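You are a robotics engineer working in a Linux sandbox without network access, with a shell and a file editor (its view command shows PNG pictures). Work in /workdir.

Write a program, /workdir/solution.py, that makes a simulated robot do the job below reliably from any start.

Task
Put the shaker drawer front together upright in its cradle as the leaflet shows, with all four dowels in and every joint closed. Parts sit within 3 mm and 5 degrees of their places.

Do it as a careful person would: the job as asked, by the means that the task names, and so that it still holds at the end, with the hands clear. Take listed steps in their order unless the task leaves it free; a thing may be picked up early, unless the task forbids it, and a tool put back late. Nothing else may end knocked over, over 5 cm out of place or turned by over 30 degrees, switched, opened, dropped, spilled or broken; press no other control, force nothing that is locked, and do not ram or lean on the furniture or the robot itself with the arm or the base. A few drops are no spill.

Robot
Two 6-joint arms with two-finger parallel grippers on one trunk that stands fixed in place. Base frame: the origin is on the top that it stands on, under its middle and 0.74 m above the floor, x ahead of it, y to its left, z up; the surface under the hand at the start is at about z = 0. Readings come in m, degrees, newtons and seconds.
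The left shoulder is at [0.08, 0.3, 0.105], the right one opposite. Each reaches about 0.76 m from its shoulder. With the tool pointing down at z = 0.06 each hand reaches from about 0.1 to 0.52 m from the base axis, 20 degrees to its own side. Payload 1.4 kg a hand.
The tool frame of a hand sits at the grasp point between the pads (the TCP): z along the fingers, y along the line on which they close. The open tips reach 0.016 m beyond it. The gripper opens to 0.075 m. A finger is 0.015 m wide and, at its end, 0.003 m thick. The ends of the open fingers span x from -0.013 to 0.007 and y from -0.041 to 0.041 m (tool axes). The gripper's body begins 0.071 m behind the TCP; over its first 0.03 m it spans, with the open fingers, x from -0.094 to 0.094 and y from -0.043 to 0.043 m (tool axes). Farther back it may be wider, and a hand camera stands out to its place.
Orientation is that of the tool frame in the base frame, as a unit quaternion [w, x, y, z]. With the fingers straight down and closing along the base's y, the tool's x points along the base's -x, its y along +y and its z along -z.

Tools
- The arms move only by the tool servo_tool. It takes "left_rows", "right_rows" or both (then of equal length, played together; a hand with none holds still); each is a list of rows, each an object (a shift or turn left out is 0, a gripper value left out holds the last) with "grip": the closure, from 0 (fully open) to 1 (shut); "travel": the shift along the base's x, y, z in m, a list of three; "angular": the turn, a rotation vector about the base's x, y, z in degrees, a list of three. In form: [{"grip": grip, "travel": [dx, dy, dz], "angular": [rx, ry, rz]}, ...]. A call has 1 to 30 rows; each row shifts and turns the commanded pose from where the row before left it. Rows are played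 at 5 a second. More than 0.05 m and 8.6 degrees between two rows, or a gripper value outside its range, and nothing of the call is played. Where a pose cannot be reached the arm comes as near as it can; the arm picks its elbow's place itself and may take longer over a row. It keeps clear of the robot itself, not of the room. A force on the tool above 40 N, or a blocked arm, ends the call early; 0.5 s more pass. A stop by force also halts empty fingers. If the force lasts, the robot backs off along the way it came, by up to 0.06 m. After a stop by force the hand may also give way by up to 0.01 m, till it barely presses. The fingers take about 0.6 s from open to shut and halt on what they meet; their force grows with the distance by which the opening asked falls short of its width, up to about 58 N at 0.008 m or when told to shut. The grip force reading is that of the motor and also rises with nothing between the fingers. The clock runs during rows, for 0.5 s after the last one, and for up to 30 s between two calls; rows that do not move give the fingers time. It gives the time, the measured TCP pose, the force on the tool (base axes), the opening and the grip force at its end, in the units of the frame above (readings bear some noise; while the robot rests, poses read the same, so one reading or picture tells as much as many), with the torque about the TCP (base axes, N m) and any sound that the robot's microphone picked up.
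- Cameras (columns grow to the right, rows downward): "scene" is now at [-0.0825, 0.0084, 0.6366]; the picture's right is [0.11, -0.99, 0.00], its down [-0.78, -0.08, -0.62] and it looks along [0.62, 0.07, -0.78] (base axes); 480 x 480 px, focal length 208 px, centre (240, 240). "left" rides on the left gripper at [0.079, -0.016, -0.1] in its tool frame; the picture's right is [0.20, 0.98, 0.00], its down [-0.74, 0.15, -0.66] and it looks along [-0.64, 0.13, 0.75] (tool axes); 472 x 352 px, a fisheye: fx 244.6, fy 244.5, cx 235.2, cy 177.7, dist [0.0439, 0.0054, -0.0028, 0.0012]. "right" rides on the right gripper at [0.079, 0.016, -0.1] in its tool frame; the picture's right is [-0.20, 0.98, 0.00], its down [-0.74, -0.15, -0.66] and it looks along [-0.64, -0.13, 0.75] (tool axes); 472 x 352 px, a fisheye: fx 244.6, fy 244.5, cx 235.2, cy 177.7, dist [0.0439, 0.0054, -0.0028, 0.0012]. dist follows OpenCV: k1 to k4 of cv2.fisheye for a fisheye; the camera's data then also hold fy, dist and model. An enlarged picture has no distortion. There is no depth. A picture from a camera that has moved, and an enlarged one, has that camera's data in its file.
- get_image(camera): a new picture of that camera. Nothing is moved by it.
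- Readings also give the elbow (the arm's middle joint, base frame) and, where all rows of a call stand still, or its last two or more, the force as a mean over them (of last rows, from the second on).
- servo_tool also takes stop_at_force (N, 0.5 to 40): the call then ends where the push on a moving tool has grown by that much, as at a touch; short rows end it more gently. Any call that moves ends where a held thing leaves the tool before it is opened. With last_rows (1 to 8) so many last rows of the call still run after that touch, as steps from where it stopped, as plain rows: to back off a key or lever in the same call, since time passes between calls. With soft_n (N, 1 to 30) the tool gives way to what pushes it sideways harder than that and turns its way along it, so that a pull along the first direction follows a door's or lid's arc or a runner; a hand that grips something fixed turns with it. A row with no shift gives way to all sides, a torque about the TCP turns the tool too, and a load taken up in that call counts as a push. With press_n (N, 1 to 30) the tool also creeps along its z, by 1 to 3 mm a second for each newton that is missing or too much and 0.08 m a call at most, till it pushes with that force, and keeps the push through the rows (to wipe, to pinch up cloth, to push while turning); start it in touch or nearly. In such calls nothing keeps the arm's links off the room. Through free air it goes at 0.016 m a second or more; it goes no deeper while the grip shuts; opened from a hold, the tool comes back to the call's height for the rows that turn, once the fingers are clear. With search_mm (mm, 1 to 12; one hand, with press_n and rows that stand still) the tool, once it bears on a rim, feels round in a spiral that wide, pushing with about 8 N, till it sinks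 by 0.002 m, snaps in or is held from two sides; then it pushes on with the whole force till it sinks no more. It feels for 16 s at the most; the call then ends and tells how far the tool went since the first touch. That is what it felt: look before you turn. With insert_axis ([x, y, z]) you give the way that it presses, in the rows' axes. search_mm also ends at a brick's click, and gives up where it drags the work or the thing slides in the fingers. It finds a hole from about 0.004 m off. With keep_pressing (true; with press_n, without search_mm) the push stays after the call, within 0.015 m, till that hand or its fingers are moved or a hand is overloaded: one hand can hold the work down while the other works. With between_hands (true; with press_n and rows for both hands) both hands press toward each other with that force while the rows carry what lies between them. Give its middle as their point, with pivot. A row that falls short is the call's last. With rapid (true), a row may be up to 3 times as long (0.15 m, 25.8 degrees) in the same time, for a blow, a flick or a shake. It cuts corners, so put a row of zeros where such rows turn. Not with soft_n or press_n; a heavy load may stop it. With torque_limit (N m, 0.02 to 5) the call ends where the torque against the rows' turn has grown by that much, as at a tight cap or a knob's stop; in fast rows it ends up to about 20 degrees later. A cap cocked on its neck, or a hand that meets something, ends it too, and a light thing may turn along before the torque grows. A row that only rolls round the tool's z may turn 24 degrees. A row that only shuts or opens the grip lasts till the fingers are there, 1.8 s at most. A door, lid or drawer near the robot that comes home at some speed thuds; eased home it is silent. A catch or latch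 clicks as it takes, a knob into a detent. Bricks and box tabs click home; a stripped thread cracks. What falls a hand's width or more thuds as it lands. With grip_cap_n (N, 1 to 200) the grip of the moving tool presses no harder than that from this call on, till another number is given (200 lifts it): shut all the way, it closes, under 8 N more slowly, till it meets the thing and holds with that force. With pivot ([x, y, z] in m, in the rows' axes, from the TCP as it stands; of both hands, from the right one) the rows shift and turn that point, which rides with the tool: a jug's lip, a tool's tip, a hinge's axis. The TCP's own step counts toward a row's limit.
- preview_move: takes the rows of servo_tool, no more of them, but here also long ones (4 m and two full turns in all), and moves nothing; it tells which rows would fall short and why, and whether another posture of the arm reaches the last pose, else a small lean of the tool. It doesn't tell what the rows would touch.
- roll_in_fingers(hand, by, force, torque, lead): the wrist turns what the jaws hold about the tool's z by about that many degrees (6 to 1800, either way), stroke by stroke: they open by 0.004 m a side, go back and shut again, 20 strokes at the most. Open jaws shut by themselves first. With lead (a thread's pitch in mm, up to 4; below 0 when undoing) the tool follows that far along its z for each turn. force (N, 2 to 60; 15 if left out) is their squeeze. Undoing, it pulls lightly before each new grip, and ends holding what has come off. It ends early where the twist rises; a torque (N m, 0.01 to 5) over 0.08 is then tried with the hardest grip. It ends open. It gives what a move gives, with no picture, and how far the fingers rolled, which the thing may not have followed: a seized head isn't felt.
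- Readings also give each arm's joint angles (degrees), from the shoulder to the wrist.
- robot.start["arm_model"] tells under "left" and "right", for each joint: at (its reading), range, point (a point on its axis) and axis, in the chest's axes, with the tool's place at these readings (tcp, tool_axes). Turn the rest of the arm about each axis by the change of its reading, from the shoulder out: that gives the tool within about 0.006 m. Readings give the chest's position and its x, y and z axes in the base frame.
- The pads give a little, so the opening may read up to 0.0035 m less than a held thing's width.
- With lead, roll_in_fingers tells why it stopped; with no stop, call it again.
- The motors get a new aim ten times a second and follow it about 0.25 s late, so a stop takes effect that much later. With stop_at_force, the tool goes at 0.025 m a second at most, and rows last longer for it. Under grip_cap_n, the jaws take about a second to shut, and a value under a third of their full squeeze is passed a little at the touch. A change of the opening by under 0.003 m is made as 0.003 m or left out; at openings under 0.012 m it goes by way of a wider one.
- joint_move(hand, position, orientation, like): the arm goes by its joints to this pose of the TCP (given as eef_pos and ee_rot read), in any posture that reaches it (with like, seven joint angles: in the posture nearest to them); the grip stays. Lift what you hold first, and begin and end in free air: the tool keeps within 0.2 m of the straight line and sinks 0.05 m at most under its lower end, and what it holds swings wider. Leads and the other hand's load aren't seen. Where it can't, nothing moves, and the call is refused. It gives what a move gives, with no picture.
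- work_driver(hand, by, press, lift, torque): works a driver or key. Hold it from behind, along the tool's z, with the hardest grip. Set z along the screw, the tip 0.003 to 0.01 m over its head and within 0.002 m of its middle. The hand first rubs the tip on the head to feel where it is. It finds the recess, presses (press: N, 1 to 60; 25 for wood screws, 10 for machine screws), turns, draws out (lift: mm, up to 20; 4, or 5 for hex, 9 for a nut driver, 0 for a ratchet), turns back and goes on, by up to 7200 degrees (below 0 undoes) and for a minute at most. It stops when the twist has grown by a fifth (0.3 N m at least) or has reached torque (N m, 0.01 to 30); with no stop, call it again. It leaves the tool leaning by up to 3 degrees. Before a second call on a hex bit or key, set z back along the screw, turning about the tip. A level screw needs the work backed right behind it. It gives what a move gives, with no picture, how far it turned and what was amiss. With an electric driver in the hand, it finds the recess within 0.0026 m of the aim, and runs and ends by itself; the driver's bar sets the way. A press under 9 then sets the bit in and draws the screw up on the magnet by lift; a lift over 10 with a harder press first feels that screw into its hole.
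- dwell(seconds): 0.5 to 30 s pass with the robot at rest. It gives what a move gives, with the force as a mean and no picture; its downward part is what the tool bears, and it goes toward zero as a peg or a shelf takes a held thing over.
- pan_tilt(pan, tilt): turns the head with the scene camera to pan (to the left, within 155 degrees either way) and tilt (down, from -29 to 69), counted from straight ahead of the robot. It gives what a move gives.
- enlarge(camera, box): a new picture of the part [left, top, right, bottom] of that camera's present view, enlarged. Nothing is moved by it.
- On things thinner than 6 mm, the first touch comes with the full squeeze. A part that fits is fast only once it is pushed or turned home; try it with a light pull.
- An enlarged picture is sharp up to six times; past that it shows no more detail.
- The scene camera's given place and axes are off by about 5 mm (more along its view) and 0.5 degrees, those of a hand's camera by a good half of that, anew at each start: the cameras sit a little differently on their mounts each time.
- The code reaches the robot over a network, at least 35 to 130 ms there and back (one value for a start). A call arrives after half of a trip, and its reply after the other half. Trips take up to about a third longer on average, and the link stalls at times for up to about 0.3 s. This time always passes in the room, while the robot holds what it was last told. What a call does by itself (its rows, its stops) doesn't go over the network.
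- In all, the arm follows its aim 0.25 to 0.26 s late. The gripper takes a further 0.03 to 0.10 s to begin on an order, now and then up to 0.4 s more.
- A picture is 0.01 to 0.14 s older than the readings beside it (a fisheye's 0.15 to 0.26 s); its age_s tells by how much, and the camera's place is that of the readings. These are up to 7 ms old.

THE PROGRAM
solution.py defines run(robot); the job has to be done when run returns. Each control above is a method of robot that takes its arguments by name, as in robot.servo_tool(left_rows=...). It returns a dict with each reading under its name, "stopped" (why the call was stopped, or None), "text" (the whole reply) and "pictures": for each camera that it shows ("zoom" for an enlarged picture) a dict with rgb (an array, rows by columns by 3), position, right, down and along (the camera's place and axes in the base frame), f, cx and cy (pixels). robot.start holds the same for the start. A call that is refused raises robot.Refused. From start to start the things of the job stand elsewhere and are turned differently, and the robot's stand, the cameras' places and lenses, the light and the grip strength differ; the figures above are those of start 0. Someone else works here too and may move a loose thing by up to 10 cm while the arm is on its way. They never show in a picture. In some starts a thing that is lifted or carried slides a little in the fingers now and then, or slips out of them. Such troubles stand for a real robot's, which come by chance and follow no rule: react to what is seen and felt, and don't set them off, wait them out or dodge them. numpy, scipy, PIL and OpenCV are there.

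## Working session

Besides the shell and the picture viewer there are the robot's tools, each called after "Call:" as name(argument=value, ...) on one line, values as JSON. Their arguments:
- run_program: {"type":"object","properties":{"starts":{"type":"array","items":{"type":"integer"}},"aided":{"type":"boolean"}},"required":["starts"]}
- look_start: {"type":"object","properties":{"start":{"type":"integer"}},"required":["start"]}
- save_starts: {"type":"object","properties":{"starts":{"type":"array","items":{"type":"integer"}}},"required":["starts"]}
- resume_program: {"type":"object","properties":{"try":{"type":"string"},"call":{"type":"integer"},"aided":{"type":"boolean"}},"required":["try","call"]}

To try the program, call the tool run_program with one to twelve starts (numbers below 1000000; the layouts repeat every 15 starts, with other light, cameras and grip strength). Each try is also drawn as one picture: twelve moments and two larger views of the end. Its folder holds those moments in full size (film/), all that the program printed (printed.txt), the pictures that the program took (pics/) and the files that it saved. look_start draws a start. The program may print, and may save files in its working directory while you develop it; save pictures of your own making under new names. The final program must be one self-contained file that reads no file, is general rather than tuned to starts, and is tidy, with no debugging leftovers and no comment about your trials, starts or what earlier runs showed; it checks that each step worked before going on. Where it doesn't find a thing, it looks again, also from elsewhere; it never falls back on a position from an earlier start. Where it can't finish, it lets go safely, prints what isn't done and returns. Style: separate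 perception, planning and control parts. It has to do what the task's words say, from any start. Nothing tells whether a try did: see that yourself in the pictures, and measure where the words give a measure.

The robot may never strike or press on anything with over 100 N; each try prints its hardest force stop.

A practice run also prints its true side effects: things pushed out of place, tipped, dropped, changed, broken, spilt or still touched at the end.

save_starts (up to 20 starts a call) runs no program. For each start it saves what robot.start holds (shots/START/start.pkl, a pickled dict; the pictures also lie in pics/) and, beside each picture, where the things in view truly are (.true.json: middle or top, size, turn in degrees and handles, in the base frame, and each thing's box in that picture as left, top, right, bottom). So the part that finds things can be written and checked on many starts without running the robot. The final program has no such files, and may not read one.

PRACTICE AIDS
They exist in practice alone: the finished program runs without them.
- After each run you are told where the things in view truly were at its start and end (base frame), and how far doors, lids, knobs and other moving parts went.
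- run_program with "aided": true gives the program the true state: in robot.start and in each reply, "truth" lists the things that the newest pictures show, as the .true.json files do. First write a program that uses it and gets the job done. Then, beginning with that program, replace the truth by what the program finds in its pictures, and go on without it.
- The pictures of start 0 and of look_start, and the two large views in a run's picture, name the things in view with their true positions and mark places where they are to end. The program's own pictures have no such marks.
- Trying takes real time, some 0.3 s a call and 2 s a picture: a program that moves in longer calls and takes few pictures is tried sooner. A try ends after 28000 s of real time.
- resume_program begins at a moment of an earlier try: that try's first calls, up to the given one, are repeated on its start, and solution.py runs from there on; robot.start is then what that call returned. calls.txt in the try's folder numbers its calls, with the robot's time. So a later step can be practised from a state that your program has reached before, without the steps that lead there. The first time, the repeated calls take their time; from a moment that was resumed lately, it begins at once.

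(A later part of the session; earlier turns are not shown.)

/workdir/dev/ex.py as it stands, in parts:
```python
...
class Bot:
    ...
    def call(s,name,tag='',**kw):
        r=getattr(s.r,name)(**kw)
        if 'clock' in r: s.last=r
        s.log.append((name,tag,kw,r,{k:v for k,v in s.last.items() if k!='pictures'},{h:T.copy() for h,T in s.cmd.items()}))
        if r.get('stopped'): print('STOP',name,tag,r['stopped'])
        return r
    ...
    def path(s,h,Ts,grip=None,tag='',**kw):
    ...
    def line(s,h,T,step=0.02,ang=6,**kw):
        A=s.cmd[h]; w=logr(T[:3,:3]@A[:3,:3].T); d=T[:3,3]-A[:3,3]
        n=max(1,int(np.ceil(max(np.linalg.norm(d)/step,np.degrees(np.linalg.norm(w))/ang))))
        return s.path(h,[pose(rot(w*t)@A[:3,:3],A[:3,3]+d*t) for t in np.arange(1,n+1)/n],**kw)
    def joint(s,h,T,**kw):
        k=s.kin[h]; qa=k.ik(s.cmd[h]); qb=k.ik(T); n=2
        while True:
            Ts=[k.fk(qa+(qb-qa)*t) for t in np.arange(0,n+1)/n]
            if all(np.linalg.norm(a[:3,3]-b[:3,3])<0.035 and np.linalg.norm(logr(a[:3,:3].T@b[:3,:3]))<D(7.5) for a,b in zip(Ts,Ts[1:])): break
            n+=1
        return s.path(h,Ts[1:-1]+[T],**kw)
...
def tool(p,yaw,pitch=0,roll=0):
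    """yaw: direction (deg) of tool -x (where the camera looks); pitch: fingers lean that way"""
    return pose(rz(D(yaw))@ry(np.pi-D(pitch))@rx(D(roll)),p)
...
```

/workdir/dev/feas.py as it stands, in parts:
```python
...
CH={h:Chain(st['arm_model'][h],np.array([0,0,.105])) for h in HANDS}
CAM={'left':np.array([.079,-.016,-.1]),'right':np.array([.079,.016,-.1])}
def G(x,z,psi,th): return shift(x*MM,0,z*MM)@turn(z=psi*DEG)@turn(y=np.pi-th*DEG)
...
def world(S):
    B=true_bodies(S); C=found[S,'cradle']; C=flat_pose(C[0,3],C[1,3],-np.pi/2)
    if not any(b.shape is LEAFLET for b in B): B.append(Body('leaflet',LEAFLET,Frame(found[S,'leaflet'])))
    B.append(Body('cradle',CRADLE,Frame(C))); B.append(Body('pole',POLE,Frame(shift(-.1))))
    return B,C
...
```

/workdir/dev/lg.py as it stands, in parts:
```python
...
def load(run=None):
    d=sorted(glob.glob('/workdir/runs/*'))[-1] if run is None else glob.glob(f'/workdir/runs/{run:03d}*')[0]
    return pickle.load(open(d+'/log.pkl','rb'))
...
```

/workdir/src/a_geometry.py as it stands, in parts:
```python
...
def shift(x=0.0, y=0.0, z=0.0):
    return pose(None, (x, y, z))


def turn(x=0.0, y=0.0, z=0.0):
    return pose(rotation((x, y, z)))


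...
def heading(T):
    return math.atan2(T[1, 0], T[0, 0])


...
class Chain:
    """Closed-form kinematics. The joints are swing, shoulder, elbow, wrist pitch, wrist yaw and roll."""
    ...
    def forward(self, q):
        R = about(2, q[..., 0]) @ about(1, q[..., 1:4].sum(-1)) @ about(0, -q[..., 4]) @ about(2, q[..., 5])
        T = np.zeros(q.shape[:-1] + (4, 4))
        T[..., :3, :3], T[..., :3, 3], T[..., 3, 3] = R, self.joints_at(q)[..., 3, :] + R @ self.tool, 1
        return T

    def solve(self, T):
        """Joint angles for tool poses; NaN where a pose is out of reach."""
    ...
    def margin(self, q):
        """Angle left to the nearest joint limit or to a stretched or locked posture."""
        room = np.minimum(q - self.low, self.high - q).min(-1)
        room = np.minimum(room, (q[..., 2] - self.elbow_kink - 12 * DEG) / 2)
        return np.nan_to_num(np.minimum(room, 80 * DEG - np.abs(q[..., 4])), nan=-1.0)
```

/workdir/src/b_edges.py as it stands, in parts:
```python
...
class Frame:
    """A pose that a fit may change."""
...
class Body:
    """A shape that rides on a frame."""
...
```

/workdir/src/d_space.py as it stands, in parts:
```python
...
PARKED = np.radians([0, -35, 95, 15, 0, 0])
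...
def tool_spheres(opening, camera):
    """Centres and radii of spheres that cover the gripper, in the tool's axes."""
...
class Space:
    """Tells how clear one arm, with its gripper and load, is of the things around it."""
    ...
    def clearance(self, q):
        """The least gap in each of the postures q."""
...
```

```bash
cd /workdir/dev; cat > feas2.py <<'E'
from feas import *
TH=np.arange(-30,111,5)
pts=[(x,40) for x in(-55,-30,0,30,55)]+[(-56,z) for z in(20,0,-20)]
def gs(psi): return np.array([[turn(z=psi*DEG)@G(x,z,0,t) for t in TH] for x,z in pts])
def ok(h,poses,obs,table,psi,mm=2):
    ch=CH[h]; q=ch.solve(np.stack([P@gs(psi) for P in poses],2)); m=ch.margin(q).min(2)/DEG
    sp=Space(ch,tool_spheres(.02,CAM[h]),obs,table); o=m>mm
    for i,j in zip(*np.nonzero(o)): o[i,j]=sp.clearance(q[i,j]).min()>.002
    return o,m
def rng(o): 
    s=''
    for k,(x,z) in enumerate(pts):
        if o[k].any(): s+=f'({x},{z}):{TH[o[k]].min()}..{TH[o[k]].max()} '
    return s
for S in range(15):
    B,C=world(S); table=np.array([[-.2,C[1,3]-.65],[.72,C[1,3]+.59]]); F=CRADLE_FLOOR*MM; Z=turn(z=np.pi)
    pn=sorted([b for b in B if b.shape is PANEL],key=lambda b:b.T[0,3]); print('==',S,C[:2,3].round(2))
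    obs=[b for b in B if b.shape not in(RAIL,STILE,MUNTIN)]
    for p in pn:
        obs=[b for b in obs if b is not p]
        for psi in(0,180):
            o,m=ok('right',[p.T,shift(z=.025)@p.T],obs,table,psi)
            if o.any() or psi: print('  pick',p.T[:2,3].round(2),int(heading(p.T)/DEG),psi,rng(o) or f'best margin {m.max():.1f}')
    if S in(0,3,7,13):
      obs+=[Body('',sh,Frame(C@T)) for sh,T in((RAIL,shift(z=F+.025)),(STILE,shift(-.165,0,F+.095)),(STILE,shift(.165,0,F+.095)@Z),(MUNTIN,shift(0,0,F+.095)))]
      for x in(-.08,.08):
        for h in HANDS:
            for psi in(0,180):
              for nm,dz in(('full',0),('part',.07)):
                Q=C@shift(x,0,F+.094); o,m=ok(h,[shift(z=dz)@Q,shift(z=.112)@Q],obs,table,psi)
                if o.any(): print('  place',x,h,psi,nm,rng(o))
E
python feas2.py
```

```text
== 0 [0.37 0.06]
  pick [ 0.46 -0.28] -105 0 (-55,40):-30..0 (-30,40):-30..5 (0,40):-30..5 (30,40):-30..10 (55,40):-30..10 (-56,20):-30..5 (-56,0):-30..10 (-56,-20):-10..15 
  pick [ 0.46 -0.28] -105 180 (-55,40):-10..55 (-30,40):-5..65 (0,40):0..75 (30,40):5..75 (55,40):10..75 (-56,20):-20..60 (-56,0):-30..65 (-56,-20):-10..55 
  pick [ 0.54 -0.3 ] -105 0 (-55,40):-30..-25 (-30,40):-30..-25 (0,40):-30..-30 (-56,20):-30..-20 (-56,0):-30..-10 (-56,-20):-10..-10 
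  pick [ 0.54 -0.3 ] -105 180 (0,40):50..65 (30,40):45..75 (55,40):40..75 (-56,0):20..45 (-56,-20):0..55 
  place -0.08 left 0 part (0,40):60..65 (30,40):50..65 (55,40):45..65 (-56,-20):40..50 
  place -0.08 left 180 part (-56,20):-30..-30 (-56,0):-30..-20 
  place -0.08 right 180 full (-30,40):55..65 (0,40):55..60 
  place -0.08 right 180 part (-55,40):50..105 (-30,40):55..90 (0,40):55..70 (30,40):60..65 (55,40):65..65 (-56,20):45..100 (-56,0):40..90 (-56,-20):35..65 
  place 0.08 left 0 full (-30,40):40..65 (0,40):45..60 
  place 0.08 left 0 part (-55,40):40..95 (-30,40):40..90 (0,40):45..70 (30,40):45..65 (55,40):50..65 (-56,20):35..95 (-56,0):30..90 (-56,-20):25..65 
  place 0.08 right 0 part (30,40):-30..-30 
  place 0.08 right 180 full (-30,40):40..60 
  place 0.08 right 180 part (-55,40):45..85 (-30,40):40..85 (0,40):40..65 (30,40):40..65 (55,40):45..65 (-56,20):35..85 (-56,0):30..85 (-56,-20):25..65 
== 1 [0.36 0.07]
  pick [ 0.47 -0.28] -92 0 (-55,40):-30..0 (-30,40):-30..0 (0,40):-30..5 (30,40):-20..10 (55,40):-5..20 (-56,20):-30..10 (-56,0):-30..20 (-56,-20):-10..20 
  pick [ 0.47 -0.28] -92 180 (-55,40):-30..5 (-30,40):-10..15 (0,40):5..30 (30,40):10..50 (55,40):10..65 (-56,20):-30..25 (-56,0):-30..35 (-56,-20):-10..45 
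  pick [ 0.56 -0.28] -92 180 best margin -7.9
== 2 [0.31 0.04]
  pick [ 0.48 -0.28] -75 0 (-55,40):10..25 (-30,40):10..45 (0,40):15..60 (30,40):15..75 (55,40):15..75 (-56,20):-20..45 (-56,0):-30..55 (-56,-20):-10..55 
  pick [ 0.48 -0.28] -75 180 (-55,40):-30..-5 (-30,40):-30..-5 (0,40):-30..0 (30,40):-30..0 (55,40):-30..0 (-56,20):-30..5 (-56,0):-30..10 (-56,-20):-10..15 
  pick [ 0.56 -0.26] -75 180 best margin 7.5
== 3 [ 0.27 -0.24]
  pick [ 0.36 -0.59] -105 0 (-55,40):0..35 (-30,40):5..35 (0,40):10..75 (30,40):10..75 (55,40):15..75 (-56,20):-5..25 (-56,0):-15..15 (-56,-20):-10..5 
  pick [ 0.36 -0.59] -105 180 (-55,40):-30..-15 (-30,40):-30..-5 (0,40):-30..0 (30,40):-25..5 (55,40):-20..5 (-56,20):-30..-15 (-56,0):-30..-15 
  pick [ 0.44 -0.61] -105 0 (-30,40):40..50 (0,40):35..60 (30,40):40..70 (55,40):40..75 (-56,0):20..35 (-56,-20):5..35 
  pick [ 0.44 -0.61] -105 180 (-55,40):-30..-20 (-30,40):-30..-20 (0,40):-30..-20 (-56,20):-30..-15 (-56,0):-30..-15 (-56,-20):-10..-10 
  place -0.08 left 0 full (-30,40):40..60 
  place -0.08 left 0 part (-55,40):40..100 (-30,40):40..85 (0,40):45..65 (30,40):50..65 (55,40):55..65 (-56,20):35..100 (-56,0):30..100 (-56,-20):25..65 
  place -0.08 right 0 part (-56,20):-30..-25 (-56,0):-30..-20 
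  place -0.08 right 180 part (30,40):40..65 (55,40):35..65 
  place 0.08 left 0 part (-55,40):65..105 (-30,40):70..90 (-56,20):60..100 (-56,0):60..90 (-56,-20):55..65 
== 4 [0.38 0.06]
  pick [ 0.52 -0.27] -124 0 (30,40):-30..-15 (55,40):-30..-5 
  pick [ 0.52 -0.27] -124 180 (-55,40):10..80 (-30,40):15..85 (0,40):15..85 (30,40):20..75 (55,40):25..75 (-56,20):5..75 (-56,0):0..65 (-56,-20):-5..55 
  pick [ 0.59 -0.32] -124 0 (-30,40):-30..-30 (0,40):-30..-25 (30,40):-30..-20 (55,40):-30..-20 
  pick [ 0.59 -0.32] -124 180 (-55,40):35..80 (-30,40):40..85 (0,40):45..85 (30,40):45..75 (55,40):50..75 (-56,20):30..75 (-56,0):25..65 (-56,-20):20..55 
== 5 [0.37 0.07]
  pick [ 0.46 -0.28] -105 0 (-55,40):-30..0 (-30,40):-30..5 (0,40):-30..5 (30,40):-30..10 (55,40):-30..15 (-56,20):-30..10 (-56,0):-30..15 (-56,-20):-10..15 
  pick [ 0.46 -0.28] -105 180 (-55,40):-10..55 (-30,40):-5..65 (0,40):0..75 (30,40):5..75 (55,40):5..75 (-56,20):-25..60 (-56,0):-30..65 (-56,-20):-10..55 
  pick [ 0.54 -0.31] -105 0 (-55,40):-30..-25 (-30,40):-30..-25 (0,40):-30..-30 (-56,20):-30..-15 (-56,0):-30..-10 (-56,-20):-10..0 
  pick [ 0.54 -0.31] -105 180 (0,40):50..60 (30,40):40..75 (55,40):40..75 (-56,0):15..45 (-56,-20):-5..55 
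== 6 [0.38 0.07]
  pick [ 0.51 -0.28] -111 0 (-55,40):-30..-10 (-30,40):-30..-10 (0,40):-30..-10 (30,40):-30..-5 (55,40):-30..-5 (-56,20):-30..-5 (-56,0):-30..0 (-56,-20):-10..0 
  pick [ 0.51 -0.28] -111 180 (-55,40):15..75 (-30,40):20..75 (0,40):20..75 (30,40):25..75 (55,40):25..75 (-56,20):5..75 (-56,0):-5..65 (-56,-20):-10..55 
  pick [ 0.59 -0.32] -111 180 (0,40):70..75 (30,40):65..75 (55,40):65..75 (-56,-20):50..55 
== 7 [ 0.39 -0.23]
  pick [ 0.44 -0.6 ] -90 0 (-55,40):15..85 (-30,40):20..85 (0,40):25..85 (30,40):30..75 (55,40):35..75 (-56,20):10..75 (-56,0):5..65 (-56,-20):0..55 
  pick [ 0.44 -0.6 ] -90 180 (30,40):-30..-20 (55,40):-30..-10 
  pick [ 0.52 -0.6 ] -90 0 (-30,40):50..80 (0,40):50..85 (30,40):55..75 (55,40):55..75 
  pick [ 0.52 -0.6 ] -90 180 (0,40):-30..-30 (30,40):-30..-30 
  place -0.08 left 0 full (-30,40):55..60 
  place -0.08 left 0 part (-55,40):55..100 (-30,40):55..85 (0,40):60..65 (30,40):65..65 (-56,20):50..100 (-56,0):45..100 (-56,-20):45..65 
  place -0.08 right 0 part (-56,20):-30..-30 (-56,0):-30..-25 
  place -0.08 right 180 part (30,40):55..65 (55,40):50..65 
  place 0.08 left 0 part (-55,40):75..105 (-30,40):80..90 (-56,20):75..100 (-56,0):70..90 
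== 8 [0.38 0.07]
  pick [ 0.5  -0.27] -85 0 (-56,20):-30..0 (-56,0):-30..20 (-56,-20):-10..25 
  pick [ 0.5  -0.27] -85 180 (-55,40):-30..-20 (-56,20):-30..0 (-56,0):-30..15 (-56,-20):-10..25 
  pick [ 0.58 -0.26] -85 180 best margin -57.3
== 9 [0.38 0.07]
  pick [ 0.41 -0.27] -82 0 (-55,40):-30..25 (-30,40):-30..30 (0,40):-30..40 (30,40):-25..50 (55,40):-15..60 (-56,20):-30..35 (-56,0):-30..40 (-56,-20):-10..40 
  pick [ 0.41 -0.27] -82 180 (-55,40):-30..15 (-30,40):-30..20 (0,40):-30..30 (30,40):-30..40 (55,40):-25..50 (-56,20):-30..25 (-56,0):-30..35 (-56,-20):-10..35 
  pick [ 0.5  -0.26] -82 0 (-56,20):-30..0 (-56,0):-30..20 (-56,-20):-10..30 
  pick [ 0.5  -0.26] -82 180 (-55,40):-30..-20 (-56,20):-30..0 (-56,0):-30..10 (-56,-20):-10..20 
== 10 [0.38 0.06]
  pick [ 0.48 -0.3 ] -104 0 (-55,40):-30..0 (-30,40):-30..0 (0,40):-30..0 (30,40):-30..5 (55,40):-30..10 (-56,20):-30..5 (-56,0):-30..10 (-56,-20):-10..15 
  pick [ 0.48 -0.3 ] -104 180 (-55,40):-5..45 (-30,40):5..55 (0,40):5..70 (30,40):10..75 (55,40):15..75 (-56,20):-20..55 (-56,0):-30..60 (-56,-20):-10..55 
  pick [ 0.56 -0.32] -104 0 (-56,20):-30..-30 (-56,0):-30..-20 
  pick [ 0.56 -0.32] -104 180 (55,40):60..75 
== 11 [0.39 0.06]
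  pick [ 0.41 -0.31] -98 0 (-55,40):-30..15 (-30,40):-30..20 (0,40):-30..25 (30,40):-30..30 (55,40):-30..40 (-56,20):-30..20 (-56,0):-30..30 (-56,-20):-10..30 
  pick [ 0.41 -0.31] -98 180 (-55,40):-30..30 (-30,40):-30..40 (0,40):-25..50 (30,40):-15..60 (55,40):-10..70 (-56,20):-30..40 (-56,0):-30..45 (-56,-20):-10..45 
  pick [ 0.5  -0.32] -98 0 (-55,40):-30..-10 (-30,40):-30..-15 (-56,20):-30..0 (-56,0):-30..10 (-56,-20):-10..20 
  pick [ 0.5  -0.32] -98 180 (55,40):30..60 (-56,20):-30..10 (-56,0):-30..30 (-56,-20):-10..40 
== 12 [0.37 0.06]
  pick [ 0.41 -0.26] -87 0 (-55,40):-30..15 (-30,40):-30..20 (0,40):-30..30 (30,40):-30..40 (55,40):-30..45 (-56,20):-30..25 (-56,0):-30..30 (-56,-20):-10..35 
  pick [ 0.41 -0.26] -87 180 (-55,40):-30..25 (-30,40):-30..35 (0,40):-30..45 (30,40):-20..55 (55,40):-15..65 (-56,20):-30..35 (-56,0):-30..40 (-56,-20):-10..45 
  pick [ 0.5  -0.25] -87 0 (-55,40):-30..-15 (-30,40):-30..-30 (-56,20):-30..0 (-56,0):-30..10 (-56,-20):-10..15 
  pick [ 0.5  -0.25] -87 180 (-56,20):-30..5 (-56,0):-25..20 (-56,-20):-10..35 
== 13 [0.32 0.06]
  pick [ 0.44 -0.31] -72 0 (-55,40):-15..60 (-30,40):-10..70 (0,40):-5..75 (30,40):0..75 (55,40):5..75 (-56,20):-25..65 (-56,0):-30..65 (-56,-20):-10..55 
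  pick [ 0.44 -0.31] -72 180 (-55,40):-30..5 (-30,40):-30..5 (0,40):-30..10 (30,40):-30..15 (55,40):-30..15 (-56,20):-30..10 (-56,0):-30..10 (-56,-20):-10..10 
  pick [ 0.52 -0.29] -72 0 (-30,40):35..50 (0,40):30..45 (30,40):30..65 (55,40):30..70 (-56,20):15..45 (-56,0):0..35 (-56,-20):-10..25 
  pick [ 0.52 -0.29] -72 180 (-55,40):-30..-15 (-30,40):-30..-15 (0,40):-30..-15 (30,40):-30..-15 (55,40):-30..-20 (-56,20):-30..-10 (-56,0):-30..-5 (-56,-20):-10..5 
  place -0.08 left 0 part (0,40):50..65 (30,40):40..65 (55,40):35..65 (-56,-20):25..50 
  place -0.08 left 180 part (-55,40):-30..-30 (-56,20):-30..-25 (-56,0):-30..-20 
  place -0.08 right 180 full (-30,40):45..65 (0,40):50..60 
  place -0.08 right 180 part (-55,40):40..105 (-30,40):45..90 (0,40):50..70 (30,40):55..65 (55,40):55..65 (-56,20):35..100 (-56,0):30..90 (-56,-20):30..65 
  place 0.08 left 0 full (-30,40):35..65 (0,40):35..60 (30,40):35..35 
  place 0.08 left 0 part (-55,40):35..100 (-30,40):35..90 (0,40):35..70 (30,40):35..65 (55,40):40..65 (-56,20):30..95 (-56,0):25..90 (-56,-20):20..65 
  place 0.08 right 0 part (55,40):-30..-30 
  place 0.08 right 180 full (-30,40):35..60 (0,40):35..35 (30,40):35..35 
  place 0.08 right 180 part (-55,40):35..95 (-30,40):35..85 (0,40):35..65 (30,40):35..65 (55,40):35..65 (-56,20):30..95 (-56,0):25..95 (-56,-20):15..65 
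== 14 [0.39 0.07]
  pick [ 0.5 -0.3] -81 0 (30,40):25..60 (55,40):25..70 (-56,20):-15..20 (-56,0):-30..40 (-56,-20):-10..35 
  pick [ 0.5 -0.3] -81 180 (-55,40):-30..-10 (-30,40):-30..-10 (0,40):-30..-15 (-56,20):-30..0 (-56,0):-30..10 (-56,-20):-10..15 
  pick [ 0.58 -0.28] -81 180 best margin -57.3
```

```bash
cd /workdir; cat > solution.py <<'E'
import sys; sys.path[:0]=['/workdir/dev','/workdir/src']
from ex import Bot
import ex, pickle
from d_space import *
def run(robot):
    b=Bot(robot); out=[]
    try: go(b,robot,out)
    finally: pickle.dump(out,open('out.pkl','wb'))
def go(b,robot,out):
    C={h:Chain(robot.start['arm_model'][h],np.array(robot.start['chest position'])) for h in HANDS}
    for h in HANDS:
        c=C[h]; q=c.solve(b.cmd[h]); mid=(q+PARKED)/2; mid[0]=q[0]
        b.path(h,list(c.forward(np.vstack([np.linspace(q,mid,15)[1:],np.linspace(mid,PARKED,17)[1:]]))))
    rs=np.random.default_rng(1); h='right'; c=C[h]
    for k,T in enumerate((ex.tool([.36,-.1,.10],30,10),ex.tool([.36,.2,.19],60,55))):
        b.joint(h,T); q0=c.solve(T)
        def rec(tag): out.append((k,tag,c.solve(b.cmd[h]),c.solve(b.T(h)),b.last[h+'_force'],b.last[h+'_ft_torque'],b.last['clock']))
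        rec('go')
        for i in range(3): b.call('dwell',seconds=0.5); rec('dwell')
        for i in range(3): b.path(h,[b.cmd[h]]); rec('zero')
        for s in [1]*8+[-1]*10+[1]*6:
            b.path(h,[c.forward(c.solve(b.cmd[h])+s*0.15*DEG)]); rec('ramp')
        for i in range(30):
            b.path(h,[c.forward(q0+rs.normal(0,.5*DEG,6))]); rec('rand')
        for i in range(3):
            b.line(h,shift(z=.03)@T); rec('up')
            for z in (.02,.015,.01,.007,.004,.002,0): b.line(h,shift(z=z)@T,step=.003); rec('down')
E
```

```text
(no output)
```

Call:
run_program(starts=[15])

```text
start 15: the program ran to its end; ended at 163 s after 172 calls; force stops 0; side effects: none; picture: runs/010_start15/film.png
truly, at the start (base frame, m): grooved rail middle [0.222, 0.306, 0.025], turned -99.0 degrees; grooved rail middle [0.249, -0.206, 0.025], turned -94.0 degrees; middle muntin middle [0.548, 0.423, 0.064], turned -66.0 degrees; end stile middle [0.513, 0.501, 0.064], turned -66.0 degrees; inset panel middle [0.461, -0.28, 0.06], turned -105.0 degrees; wooden dowel middle [0.359, -0.264, 0.025], turned -17.0 degrees; wooden dowel middle [0.335, -0.341, 0.025], turned -17.0 degrees; end stile middle [0.582, 0.345, 0.064], turned 114.0 degrees; inset panel middle [0.542, -0.301, 0.06], turned -105.0 degrees; wooden dowel middle [0.347, -0.303, 0.025], turned -17.0 degrees; wooden dowel middle [0.323, -0.379, 0.025], turned -17.0 degrees; dowel holder middle [0.341, -0.322, 0.01], turned -107.0 degrees; panel holder middle [0.501, -0.291, 0.013], turned -105.0 degrees; stile holder middle [0.548, 0.423, 0.01], turned -66.0 degrees; leaflet middle [0.575, 0.041, 0.133], turned -84.0 degrees
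truly, at the end (base frame, m): grooved rail middle [0.222, 0.306, 0.025], turned -99.0 degrees; grooved rail middle [0.249, -0.206, 0.025], turned -94.0 degrees; middle muntin middle [0.548, 0.423, 0.064], turned -66.0 degrees; end stile middle [0.513, 0.501, 0.064], turned -66.0 degrees; end stile middle [0.582, 0.345, 0.064], turned 114.0 degrees; leaflet middle [0.575, 0.041, 0.133], turned -84.0 degrees; stile holder middle [0.548, 0.423, 0.01], turned -66.0 degrees
```

```bash
cd /workdir/dev; cat > t.py <<'E'
from feas import *
np.set_printoptions(suppress=True,precision=2,linewidth=220,sign=' ',floatmode='fixed')
out=pickle.load(open(sorted(glob.glob('/workdir/runs/*_start15'))[-1]+'/out.pkl','rb')); c=CH['right']
for i,(k,tag,qc,q,F,M,t) in enumerate(out):
    if tag=='go': q0=qc
    if tag=='rand' and i%3 or k==1 and tag in('rand',): continue
    print(tag[:4].ljust(4),f'{t:5.1f}',(qc-q0)/DEG if tag!='ramp' else f'{(qc-q0)[0]/DEG:.2f}',(q-q0)/DEG if tag in('ramp','go','dwell','zero') else (q-qc)/DEG,(c.forward(q)-c.forward(qc))[:3,3]*1000,np.round(F).astype(int))
E
python t.py | cut -c1-150
```

```text
go    17.4 [ 0.00  0.00  0.00  0.00  0.00  0.00] [ 0.13 -0.08 -0.14 -0.10 -0.07 -0.01] [ 0.50  1.10  1.10] [-6 -7 -4]
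dwel  18.4 [ 0.00  0.00  0.00  0.00  0.00  0.00] [ 0.06 -0.11 -0.12 -0.12  0.06 -0.07] [ 0.60  1.00  1.20] [-1 -2 -1]
dwel  19.5 [ 0.00  0.00  0.00  0.00  0.00  0.00] [ 0.06 -0.11 -0.12 -0.12  0.06 -0.07] [ 0.60  1.00  1.20] [-2 -2 -1]
dwel  20.5 [ 0.00  0.00  0.00  0.00  0.00  0.00] [ 0.06 -0.11 -0.12 -0.12  0.06 -0.07] [ 0.60  1.00  1.20] [-1 -1 -1]
zero  21.3 [ 0.00  0.00  0.00  0.00  0.00  0.00] [ 0.08 -0.10 -0.14 -0.12  0.05 -0.06] [ 0.60  1.10  1.20] [-2 -1  0]
zero  22.1 [ 0.00  0.00  0.00  0.00  0.00  0.00] [ 0.08 -0.10 -0.14 -0.12  0.05 -0.06] [ 0.60  1.10  1.20] [-2 -1  0]
zero  22.9 [ 0.00  0.00  0.00  0.00  0.00  0.00] [ 0.08 -0.10 -0.14 -0.12  0.05 -0.06] [ 0.60  1.10  1.20] [-1 -1 -1]
ramp  23.7 0.15 [-0.07  0.12 -0.07 -0.12  0.29 -0.07] [ 2.42  0.18  1.13] [-6 -4 -1]
ramp  24.5 0.30 [ 0.21  0.37 -0.06  0.49  0.19 -0.02] [ 1.25 -0.52  1.15] [ 4  2  3]
ramp  25.3 0.45 [ 0.34  0.27  0.19  0.45  0.20  0.12] [ 1.89 -0.71  2.15] [ 7  3  3]
ramp  26.1 0.60 [ 0.51  0.33  0.47  0.66  0.37  0.22] [ 1.13 -1.08  2.14] [-2 -1 -1]
ramp  26.8 0.75 [ 0.69  0.74  0.51  0.97  0.59  0.52] [ 0.67 -0.75  1.11] [-4 -5 -3]
ramp  27.6 0.90 [ 1.01  0.67  0.81  0.78  0.45  0.72] [ 1.23 -0.10  1.67] [ 7  3  3]
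ramp  28.4 1.05 [ 1.09  0.91  0.75  1.13  0.63  0.82] [ 1.49 -0.34  2.01] [-5 -4 -2]
ramp  29.2 1.20 [ 1.19  1.17  0.77  1.30  0.77  0.95] [ 2.15 -0.37  1.93] [ 0 -2  0]
ramp  30.0 1.05 [ 1.17  1.21  0.70  1.33  0.77  0.93] [ 0.39  0.06  0.61] [ 0 -1  0]
ramp  30.8 0.90 [ 0.83  1.22  0.75  1.01  0.83  0.82] [ 0.53 -0.50 -1.23] [-6 -4 -3]
ramp  31.6 0.75 [ 0.83  1.19  0.58  1.00  0.75  0.82] [-0.63  0.25 -1.79] [-2 -2 -2]
ramp  32.4 0.60 [ 0.85  0.98  0.53  0.70  0.56  0.80] [-1.07  1.22 -1.96] [ 1  2  0]
ramp  33.1 0.45 [ 0.83  0.85  0.32  0.66  0.31  0.75] [-1.51  1.59 -1.75] [-3 -1 -2]
ramp  33.9 0.30 [ 0.68  0.77  0.07  0.55  0.18  0.59] [-1.35  1.78 -1.75] [-6 -2 -4]
ramp  34.7 0.15 [ 0.51  0.68 -0.07  0.45  0.09  0.41] [-1.58  1.69 -2.17] [-7 -3 -2]
ramp  35.5 -0.00 [ 0.36  0.46 -0.22  0.42 -0.15  0.36] [-1.90  1.30 -1.80] [ 1  1  0]
ramp  36.3 -0.15 [-0.06  0.20 -0.32  0.15 -0.05  0.02] [-1.02  0.53 -1.35] [ 1  0  0]
ramp  37.0 -0.30 [-0.08  0.06 -0.29 -0.13 -0.31  0.08] [-1.52  0.97 -2.21] [ 0  0 -1]
ramp  37.8 -0.15 [-0.01  0.08 -0.41  0.07 -0.28  0.05] [-0.22  0.63 -0.25] [ 1  1  0]
ramp  38.6 -0.00 [ 0.11  0.03 -0.05  0.05 -0.06 -0.03] [-0.30  0.40  0.00] [-6 -5 -4]
ramp  39.4 0.15 [ 0.17  0.20 -0.21  0.40 -0.07  0.03] [ 0.72 -0.22  1.23] [ 1 -1  2]
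ramp  40.1 0.30 [ 0.28  0.16 -0.10  0.38 -0.20  0.13] [ 2.15 -0.62  2.55] [ 3  1  1]
ramp  40.9 0.45 [ 0.49  0.35  0.13  0.51 -0.05  0.38] [ 1.69 -0.41  1.95] [ 0  0  0]
ramp  41.7 0.60 [ 0.52  0.54  0.26  0.74  0.14  0.32] [ 1.93 -1.18  1.84] [ 4  3  2]
rand  44.4 [-0.37 -0.08 -0.24  0.30  0.02 -0.15] [ 0.26  0.40 -0.22  0.13 -0.12  0.36] [-0.53  1.50 -1.45] [ 1  1  0]
rand  46.7 [ 1.06 -0.56 -0.19  1.02  0.32  0.33] [-0.04  0.41 -0.40 -0.09 -0.21  0.09] [ 2.19  0.58 -0.66] [ 6  2  1]
rand  49.1 [ 0.30  0.45  0.16 -0.41  0.37 -0.25] [ 0.12  0.04 -0.36  0.42 -0.48  0.16] [ 0.12 -0.51  1.36] [-2 -2  0]
rand  51.5 [ 0.12  0.38 -0.82  0.13  0.61 -0.15] [ 0.30 -0.04  0.04 -0.16 -0.27  0.20] [-0.31  1.31  0.03] [-6 -4 -4]
rand  53.8 [ 0.44  0.34 -0.32 -0.00  0.22  0.23] [-0.04 -0.07  0.04  0.20 -0.40 -0.09] [-0.05 -1.77  0.22] [ 3  1  1]
rand  56.2 [-0.06  0.33  0.61  0.19 -0.44 -0.76] [ 0.18 -0.11 -0.32  0.09  0.31  0.26] [-0.33  2.46  2.00] [ 5  5  2]
rand  58.5 [ 0.76 -0.76 -1.23  0.31  1.27 -0.50] [-0.11  0.65 -0.03  0.01 -0.29  0.35] [ 0.84 -0.97 -3.77] [-1 -2 -4]
rand  60.8 [ 0.00 -0.56 -0.55  0.73 -0.03 -0.03] [ 0.02  0.42  0.35 -0.35 -0.03  0.02] [-0.07  0.05 -4.04] [ 0 -1 -1]
rand  63.1 [-0.59  0.08 -1.07 -0.00  0.45 -0.12] [ 0.22  0.08 -0.15  0.15 -0.20  0.33] [-0.60  0.93  0.16] [-3  0 -2]
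rand  65.5 [-0.84  0.41 -0.29 -0.59  0.32  0.66] [ 0.39 -0.08 -0.03  0.22 -0.29  0.07] [-1.58  0.96  0.61] [-3  0  0]
up    66.4 [ 0.00  0.17 -7.05  6.88  0.00 -0.00] [ 0.10  0.17  0.27 -0.36 -0.21  0.42] [ 0.30  0.60 -2.20] [-6 -6 -5]
down  67.8 [ 0.00  0.02 -4.57  4.55  0.00 -0.00] [ 0.11  0.32 -0.30  0.27 -0.14  0.43] [-0.20  0.60 -0.60] [ 2  1  1]
down  68.8 [ 0.00 -0.02 -3.38  3.40  0.00 -0.00] [ 0.13  0.32 -0.11  0.23 -0.21  0.45] [-0.70  0.20 -1.40] [ 2  1  1]
down  69.8 [ 0.00 -0.04 -2.22  2.26  0.00 -0.00] [ 0.21  0.36 -0.44  0.27 -0.19  0.53] [-0.00  1.40 -0.20] [ 4  1  2]
down  70.5 [ 0.00 -0.04 -1.54  1.58  0.00 -0.00] [ 0.00  0.36 -0.44  0.38 -0.12  0.33] [ 0.30  0.10 -0.20] [ 0  0  2]
down  71.5 [-0.00 -0.03 -0.87  0.90  0.00 -0.00] [ 0.11  0.35 -0.66  0.46 -0.06  0.44] [ 0.30  1.20  0.80] [ 1  0  0]
down  72.3 [ 0.00 -0.01 -0.43  0.45  0.00 -0.00] [ 0.14  0.23 -0.33  0.29 -0.18  0.46] [-0.20  0.70  0.10] [ 2  1  1]
down  73.1 [ 0.00  0.00  0.00  0.00  0.00 -0.00] [ 0.14  0.31 -0.42  0.30 -0.18  0.46] [ 0.10  0.90  0.00] [ 1  1  0]
up    74.1 [ 0.00  0.17 -7.05  6.88  0.00 -0.00] [-0.09  0.12  0.08 -0.27 -0.11  0.35] [ 1.10  0.00 -1.10] [-7 -4 -4]
down  75.5 [ 0.00  0.02 -4.57  4.55  0.00 -0.00] [ 0.11  0.19 -0.26  0.15 -0.21  0.43] [ 0.20  0.60  0.00] [ 5  3  4]
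down  76.4 [ 0.00 -0.02 -3.38  3.40  0.00 -0.00] [ 0.18  0.25 -0.42  0.37 -0.18  0.39] [-0.30  0.90  0.40] [ 1  2  0]
down  77.4 [ 0.00 -0.04 -2.22  2.26  0.00 -0.00] [ 0.17  0.19 -0.31  0.20 -0.21  0.38] [-0.00  0.90  0.20] [ 2  2  2]
down  78.2 [ 0.00 -0.04 -1.54  1.58  0.00 -0.00] [ 0.17  0.26 -0.37  0.31 -0.17  0.38] [-0.20  0.90  0.10] [ 6  4  1]
down  79.2 [ 0.00 -0.03 -0.87  0.90  0.00 -0.00] [ 0.22  0.24 -0.42  0.26 -0.22  0.43] [-0.00  1.30  0.40] [ 1  1  1]
down  80.0 [ 0.00 -0.01 -0.43  0.45  0.00 -0.00] [ 0.21  0.24 -0.38  0.32 -0.18  0.42] [-0.40  1.10  0.20] [ 3  1  0]
down  80.7 [ 0.00  0.00  0.00  0.00  0.00 -0.00] [ 0.22  0.29 -0.57  0.37 -0.22  0.42] [ 0.20  1.40  0.80] [ 1  1  1]
up    81.8 [ 0.00  0.17 -7.05  6.88  0.00 -0.00] [ 0.24  0.06  0.16 -0.30 -0.14  0.31] [-0.20  1.50 -1.10] [-8 -5 -6]
down  83.2 [ 0.00  0.02 -4.57  4.55  0.00 -0.00] [ 0.14  0.26 -0.33  0.26 -0.17  0.35] [-0.10  0.70 -0.10] [ 2  1  1]
down  84.2 [ 0.00 -0.02 -3.38  3.40  0.00 -0.00] [ 0.16  0.23 -0.27  0.34 -0.14  0.37] [-0.70  0.60 -0.20] [ 2  2  1]
down  85.2 [ 0.00 -0.04 -2.22  2.26  0.00 -0.00] [ 0.15  0.27 -0.29  0.22 -0.17  0.36] [-0.10  0.80 -0.30] [ 4  3  2]
down  86.0 [ 0.00 -0.04 -1.54  1.58  0.00 -0.00] [ 0.24  0.20 -0.20  0.30 -0.14  0.34] [-1.10  0.90 -0.30] [ 2  1  0]
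down  87.0 [ 0.00 -0.03 -0.87  0.90  0.00 -0.00] [ 0.17  0.29 -0.31  0.20 -0.17  0.39] [-0.10  1.00 -0.40] [ 2  1  2]
down  87.8 [ 0.00 -0.01 -0.43  0.45  0.00 -0.00] [ 0.21  0.21 -0.27  0.24 -0.18  0.42] [-0.50  1.00 -0.10] [ 0  0  1]
down  88.5 [ 0.00  0.00  0.00  0.00  0.00 -0.00] [ 0.04  0.12 -0.17  0.12 -0.20  0.36] [ 0.20  0.10  0.00] [ 8  6  2]
go    91.1 [ 0.00  0.00  0.00  0.00  0.00  0.00] [ 0.13  0.19 -0.68  0.71 -0.69  0.35] [ 0.20 -0.40  1.00] [ -5 -12  -5]
dwel  92.2 [ 0.00  0.00  0.00  0.00  0.00  0.00] [ 0.08  0.18 -0.65  0.57 -0.40  0.27] [ 0.20  0.00  1.30] [-2 -3 -1]
dwel  93.3 [ 0.00  0.00  0.00  0.00  0.00  0.00] [ 0.08  0.18 -0.65  0.57 -0.40  0.27] [ 0.20  0.00  1.30] [-2 -3 -1]
dwel  94.3 [ 0.00  0.00  0.00  0.00  0.00  0.00] [ 0.08  0.19 -0.68  0.60 -0.40  0.27] [ 0.20  0.00  1.40] [-2 -3 -2]
zero  95.1 [ 0.00  0.00  0.00  0.00  0.00  0.00] [ 0.08  0.19 -0.68  0.60 -0.40  0.27] [ 0.20  0.00  1.40] [ 0 -3 -2]
zero  95.9 [ 0.00  0.00  0.00  0.00  0.00  0.00] [ 0.08  0.21 -0.72  0.61 -0.40  0.27] [ 0.20  0.10  1.40] [-2 -4 -2]
zero  96.7 [ 0.00  0.00  0.00  0.00  0.00  0.00] [ 0.08  0.21 -0.72  0.61 -0.40  0.27] [ 0.20  0.10  1.40] [-2 -3 -1]
ramp  97.4 0.15 [ 0.02  0.39 -0.46  0.48 -0.05  0.23] [ 2.00 -0.24  1.12] [ -6 -10  -6]
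ramp  98.2 0.30 [ 0.17  0.47 -0.14  0.61 -0.13  0.29] [ 2.40 -0.96  0.62] [ -6 -10  -5]
ramp  99.0 0.45 [ 0.45  0.26  0.41  0.15 -0.11  0.40] [ 1.82 -0.16  3.02] [ 6  8  3]
ramp  99.8 0.60 [ 0.54  0.70 -0.07  1.06  0.31  0.49] [ 1.55 -0.43  2.51] [ 2  2  1]
ramp 100.5 0.75 [ 0.53  0.72  0.85  0.42  0.34  0.45] [ 3.49 -1.18  0.49] [ -7 -10  -4]
ramp 101.3 0.90 [ 0.81  0.98  0.55  1.07  0.62  0.59] [ 1.93 -0.50  1.25] [-3 -6 -3]
ramp 102.2 1.05 [ 0.89  0.93  1.36  0.83  0.77  0.86] [ 2.09 -1.50 -0.49] [ -7 -12  -6]
ramp 103.0 1.20 [ 0.96  1.08  1.29  1.12  0.92  1.23] [ 2.76 -1.68  0.76] [-5 -8 -2]
ramp 103.8 1.05 [ 0.99  1.01  0.73  1.45  0.97  1.05] [ 0.49 -0.80  1.51] [ 4  8  2]
ramp 104.6 0.90 [ 0.99  0.96  1.06  0.62  0.88  1.18] [-0.67  1.00 -0.95] [ 0  0  0]
ramp 105.4 0.75 [ 0.87  1.06  0.57  1.05  0.79  0.90] [-1.31  0.62 -2.61] [-2 -4 -3]
ramp 106.1 0.60 [ 0.90  0.81  1.00  0.34  0.44  0.93] [-2.45  1.47 -4.19] [ 4  7  1]
ramp 106.9 0.45 [ 0.59  0.88  0.04  0.81  0.56  0.84] [-1.58  1.44 -2.28] [-2 -2 -2]
ramp 107.7 0.30 [ 0.41  0.63 -0.01  0.60  0.28  0.39] [-0.80  0.83 -1.88] [ -8 -11  -5]
ramp 108.5 0.15 [ 0.24  0.62 -0.29  0.42  0.23  0.18] [-0.50  1.36 -2.18] [-5 -9 -5]
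ramp 109.3 0.00 [ 0.16  0.48 -0.72  0.23 -0.10  0.04] [-0.30  2.20 -0.10] [  6  11   4]
ramp 110.1 -0.15 [-0.09  0.36 -0.56  0.02  0.10  0.01] [-0.59  1.77 -2.53] [  5  11   4]
ramp 110.9 -0.30 [-0.06  0.18 -0.04 -0.76 -0.41 -0.07] [-1.16  2.46 -5.26] [ 1  4  2]
ramp 111.7 -0.15 [-0.01  0.19 -0.13 -0.38 -0.43 -0.07] [ 0.01  1.37 -2.83] [ 1  3  1]
ramp 112.4 0.00 [ 0.05  0.25  0.04 -0.32 -0.28 -0.05] [ 0.90  0.90 -1.80] [ 0  2  1]
ramp 113.2 0.15 [ 0.18  0.32 -0.16 -0.05 -0.36  0.10] [ 1.90  0.76  1.22] [ 0 -2  0]
ramp 114.0 0.30 [ 0.23  0.45 -0.55  0.79  0.04  0.20] [ 1.70 -0.06  3.33] [ 5  7  4]
ramp 114.9 0.45 [ 0.13  0.53  0.20  0.39  0.52  0.07] [ 3.32 -0.86  1.22] [-4 -7 -3]
ramp 115.7 0.60 [ 0.40  0.66  0.24  0.63  0.41  0.51] [ 2.75 -0.53  1.91] [ -7 -10  -3]
up   140.2 [  0.00   1.99 -10.14   8.16   0.00  -0.00] [-0.02 -0.68  0.42 -0.93 -0.02 -0.01] [ 0.60  0.40  6.40] [ 4  5  2]
down 141.6 [ 0.00  1.13 -6.42  5.29  0.00 -0.00] [-0.00  0.22 -0.13 -0.02  0.09 -0.03] [ 0.20  0.70 -1.20] [ 1  3  2]
down 142.5 [ 0.00  0.79 -4.70  3.92  0.00 -0.00] [ 0.05  0.37  0.31 -0.30  0.07 -0.03] [-0.10  1.10 -5.00] [ 2  4  1]
down 143.5 [ 0.00  0.48 -3.07  2.58  0.00 -0.00] [-0.00  0.57 -0.14 -0.05  0.11 -0.06] [ 0.50  1.30 -4.40] [ 2  3  0]
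down 144.5 [ 0.00  0.32 -2.12  1.80  0.00 -0.00] [ 0.07  0.28  0.17 -0.16  0.01 -0.05] [-0.30  0.80 -3.50] [ 2  3  1]
down 145.5 [ 0.00  0.18 -1.19  1.02  0.00 -0.00] [ 0.04  0.51 -0.03 -0.10  0.08 -0.04] [ 0.10  1.30 -4.50] [ 3  4  1]
down 146.2 [ 0.00  0.08 -0.59  0.51  0.00 -0.00] [ 0.04  0.65 -0.30  0.02  0.08 -0.04] [ 0.30  1.70 -4.30] [ 1  2  1]
down 147.0 [ 0.00  0.00  0.00 -0.00  0.00 -0.00] [ 0.00  0.39  0.26 -0.39  0.01  0.01] [ 0.50  1.00 -4.60] [ 4  6  4]
up   148.0 [  0.00   1.99 -10.14   8.16   0.00  -0.00] [ 0.07 -0.90  1.07 -0.94  0.03 -0.06] [-1.10 -0.40  3.90] [ -6 -11  -8]
down 149.3 [ 0.00  1.13 -6.42  5.29  0.00 -0.00] [-0.09  0.08  0.09 -0.27  0.22 -0.10] [ 0.70  0.50 -0.60] [ 4  7  5]
down 150.3 [ 0.00  0.79 -4.70  3.92  0.00 -0.00] [-0.06  0.23  0.33 -0.38  0.02 -0.06] [ 1.00  0.40 -3.50] [  6  12   4]
down 151.3 [ 0.00  0.48 -3.07  2.58  0.00 -0.00] [ 0.03  0.57 -0.11 -0.09  0.09 -0.04] [ 0.30  1.50 -4.60] [ 1  4  1]
down 152.3 [ 0.00  0.32 -2.12  1.80  0.00 -0.00] [ 0.05  0.31  0.18 -0.23 -0.02  0.03] [-0.00  0.90 -3.70] [ 1  4  0]
down 153.3 [ 0.00  0.18 -1.19  1.02  0.00 -0.00] [ 0.03  0.39  0.03 -0.04  0.09 -0.04] [-0.10  0.80 -3.90] [ 2  3  1]
down 154.0 [ 0.00  0.08 -0.59  0.51  0.00 -0.00] [ 0.03  0.40  0.03 -0.16 -0.00  0.02] [ 0.30  1.00 -3.60] [ 3  5  3]
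down 154.8 [ 0.00  0.00  0.00 -0.00  0.00 -0.00] [ 0.05  0.46 -0.16 -0.01  0.02 -0.06] [ 0.10  1.20 -3.30] [ 2  3  0]
up   155.9 [  0.00   1.99 -10.14   8.16   0.00  -0.00] [ 0.02 -0.56  0.59 -0.80  0.07 -0.08] [-0.20  0.40  3.60] [ -7 -11  -6]
down 157.3 [ 0.00  1.13 -6.42  5.29  0.00 -0.00] [ 0.09  0.39 -0.03 -0.17  0.10 -0.03] [-0.40  1.70 -3.10] [ 3  4  4]
down 158.2 [ 0.00  0.79 -4.70  3.92  0.00 -0.00] [ 0.09  0.34  0.40 -0.45 -0.02 -0.03] [-0.20  1.40 -4.90] [ 4  7  3]
down 159.2 [ 0.00  0.48 -3.07  2.58  0.00 -0.00] [ 0.03  0.38 -0.04 -0.13  0.02 -0.03] [ 0.30  1.10 -3.10] [ 0  2  1]
down 160.2 [ 0.00  0.32 -2.12  1.80  0.00 -0.00] [ 0.11  0.49 -0.05 -0.15 -0.03 -0.02] [-0.20  1.70 -4.00] [  5  10   6]
down 161.2 [ 0.00  0.18 -1.19  1.02  0.00 -0.00] [-0.06  0.34  0.11 -0.19  0.06 -0.03] [ 0.80  0.50 -3.60] [  6  13   5]
down 162.0 [ 0.00  0.08 -0.59  0.51  0.00 -0.00] [-0.00  0.58 -0.24  0.10 -0.05  0.03] [ 0.70  0.90 -4.30] [ 0  0 -1]
down 162.8 [ 0.00  0.00  0.00 -0.00  0.00 -0.00] [-0.07  0.52 -0.07 -0.18  0.07 -0.04] [ 1.20  1.00 -4.00] [  6  12   5]
```

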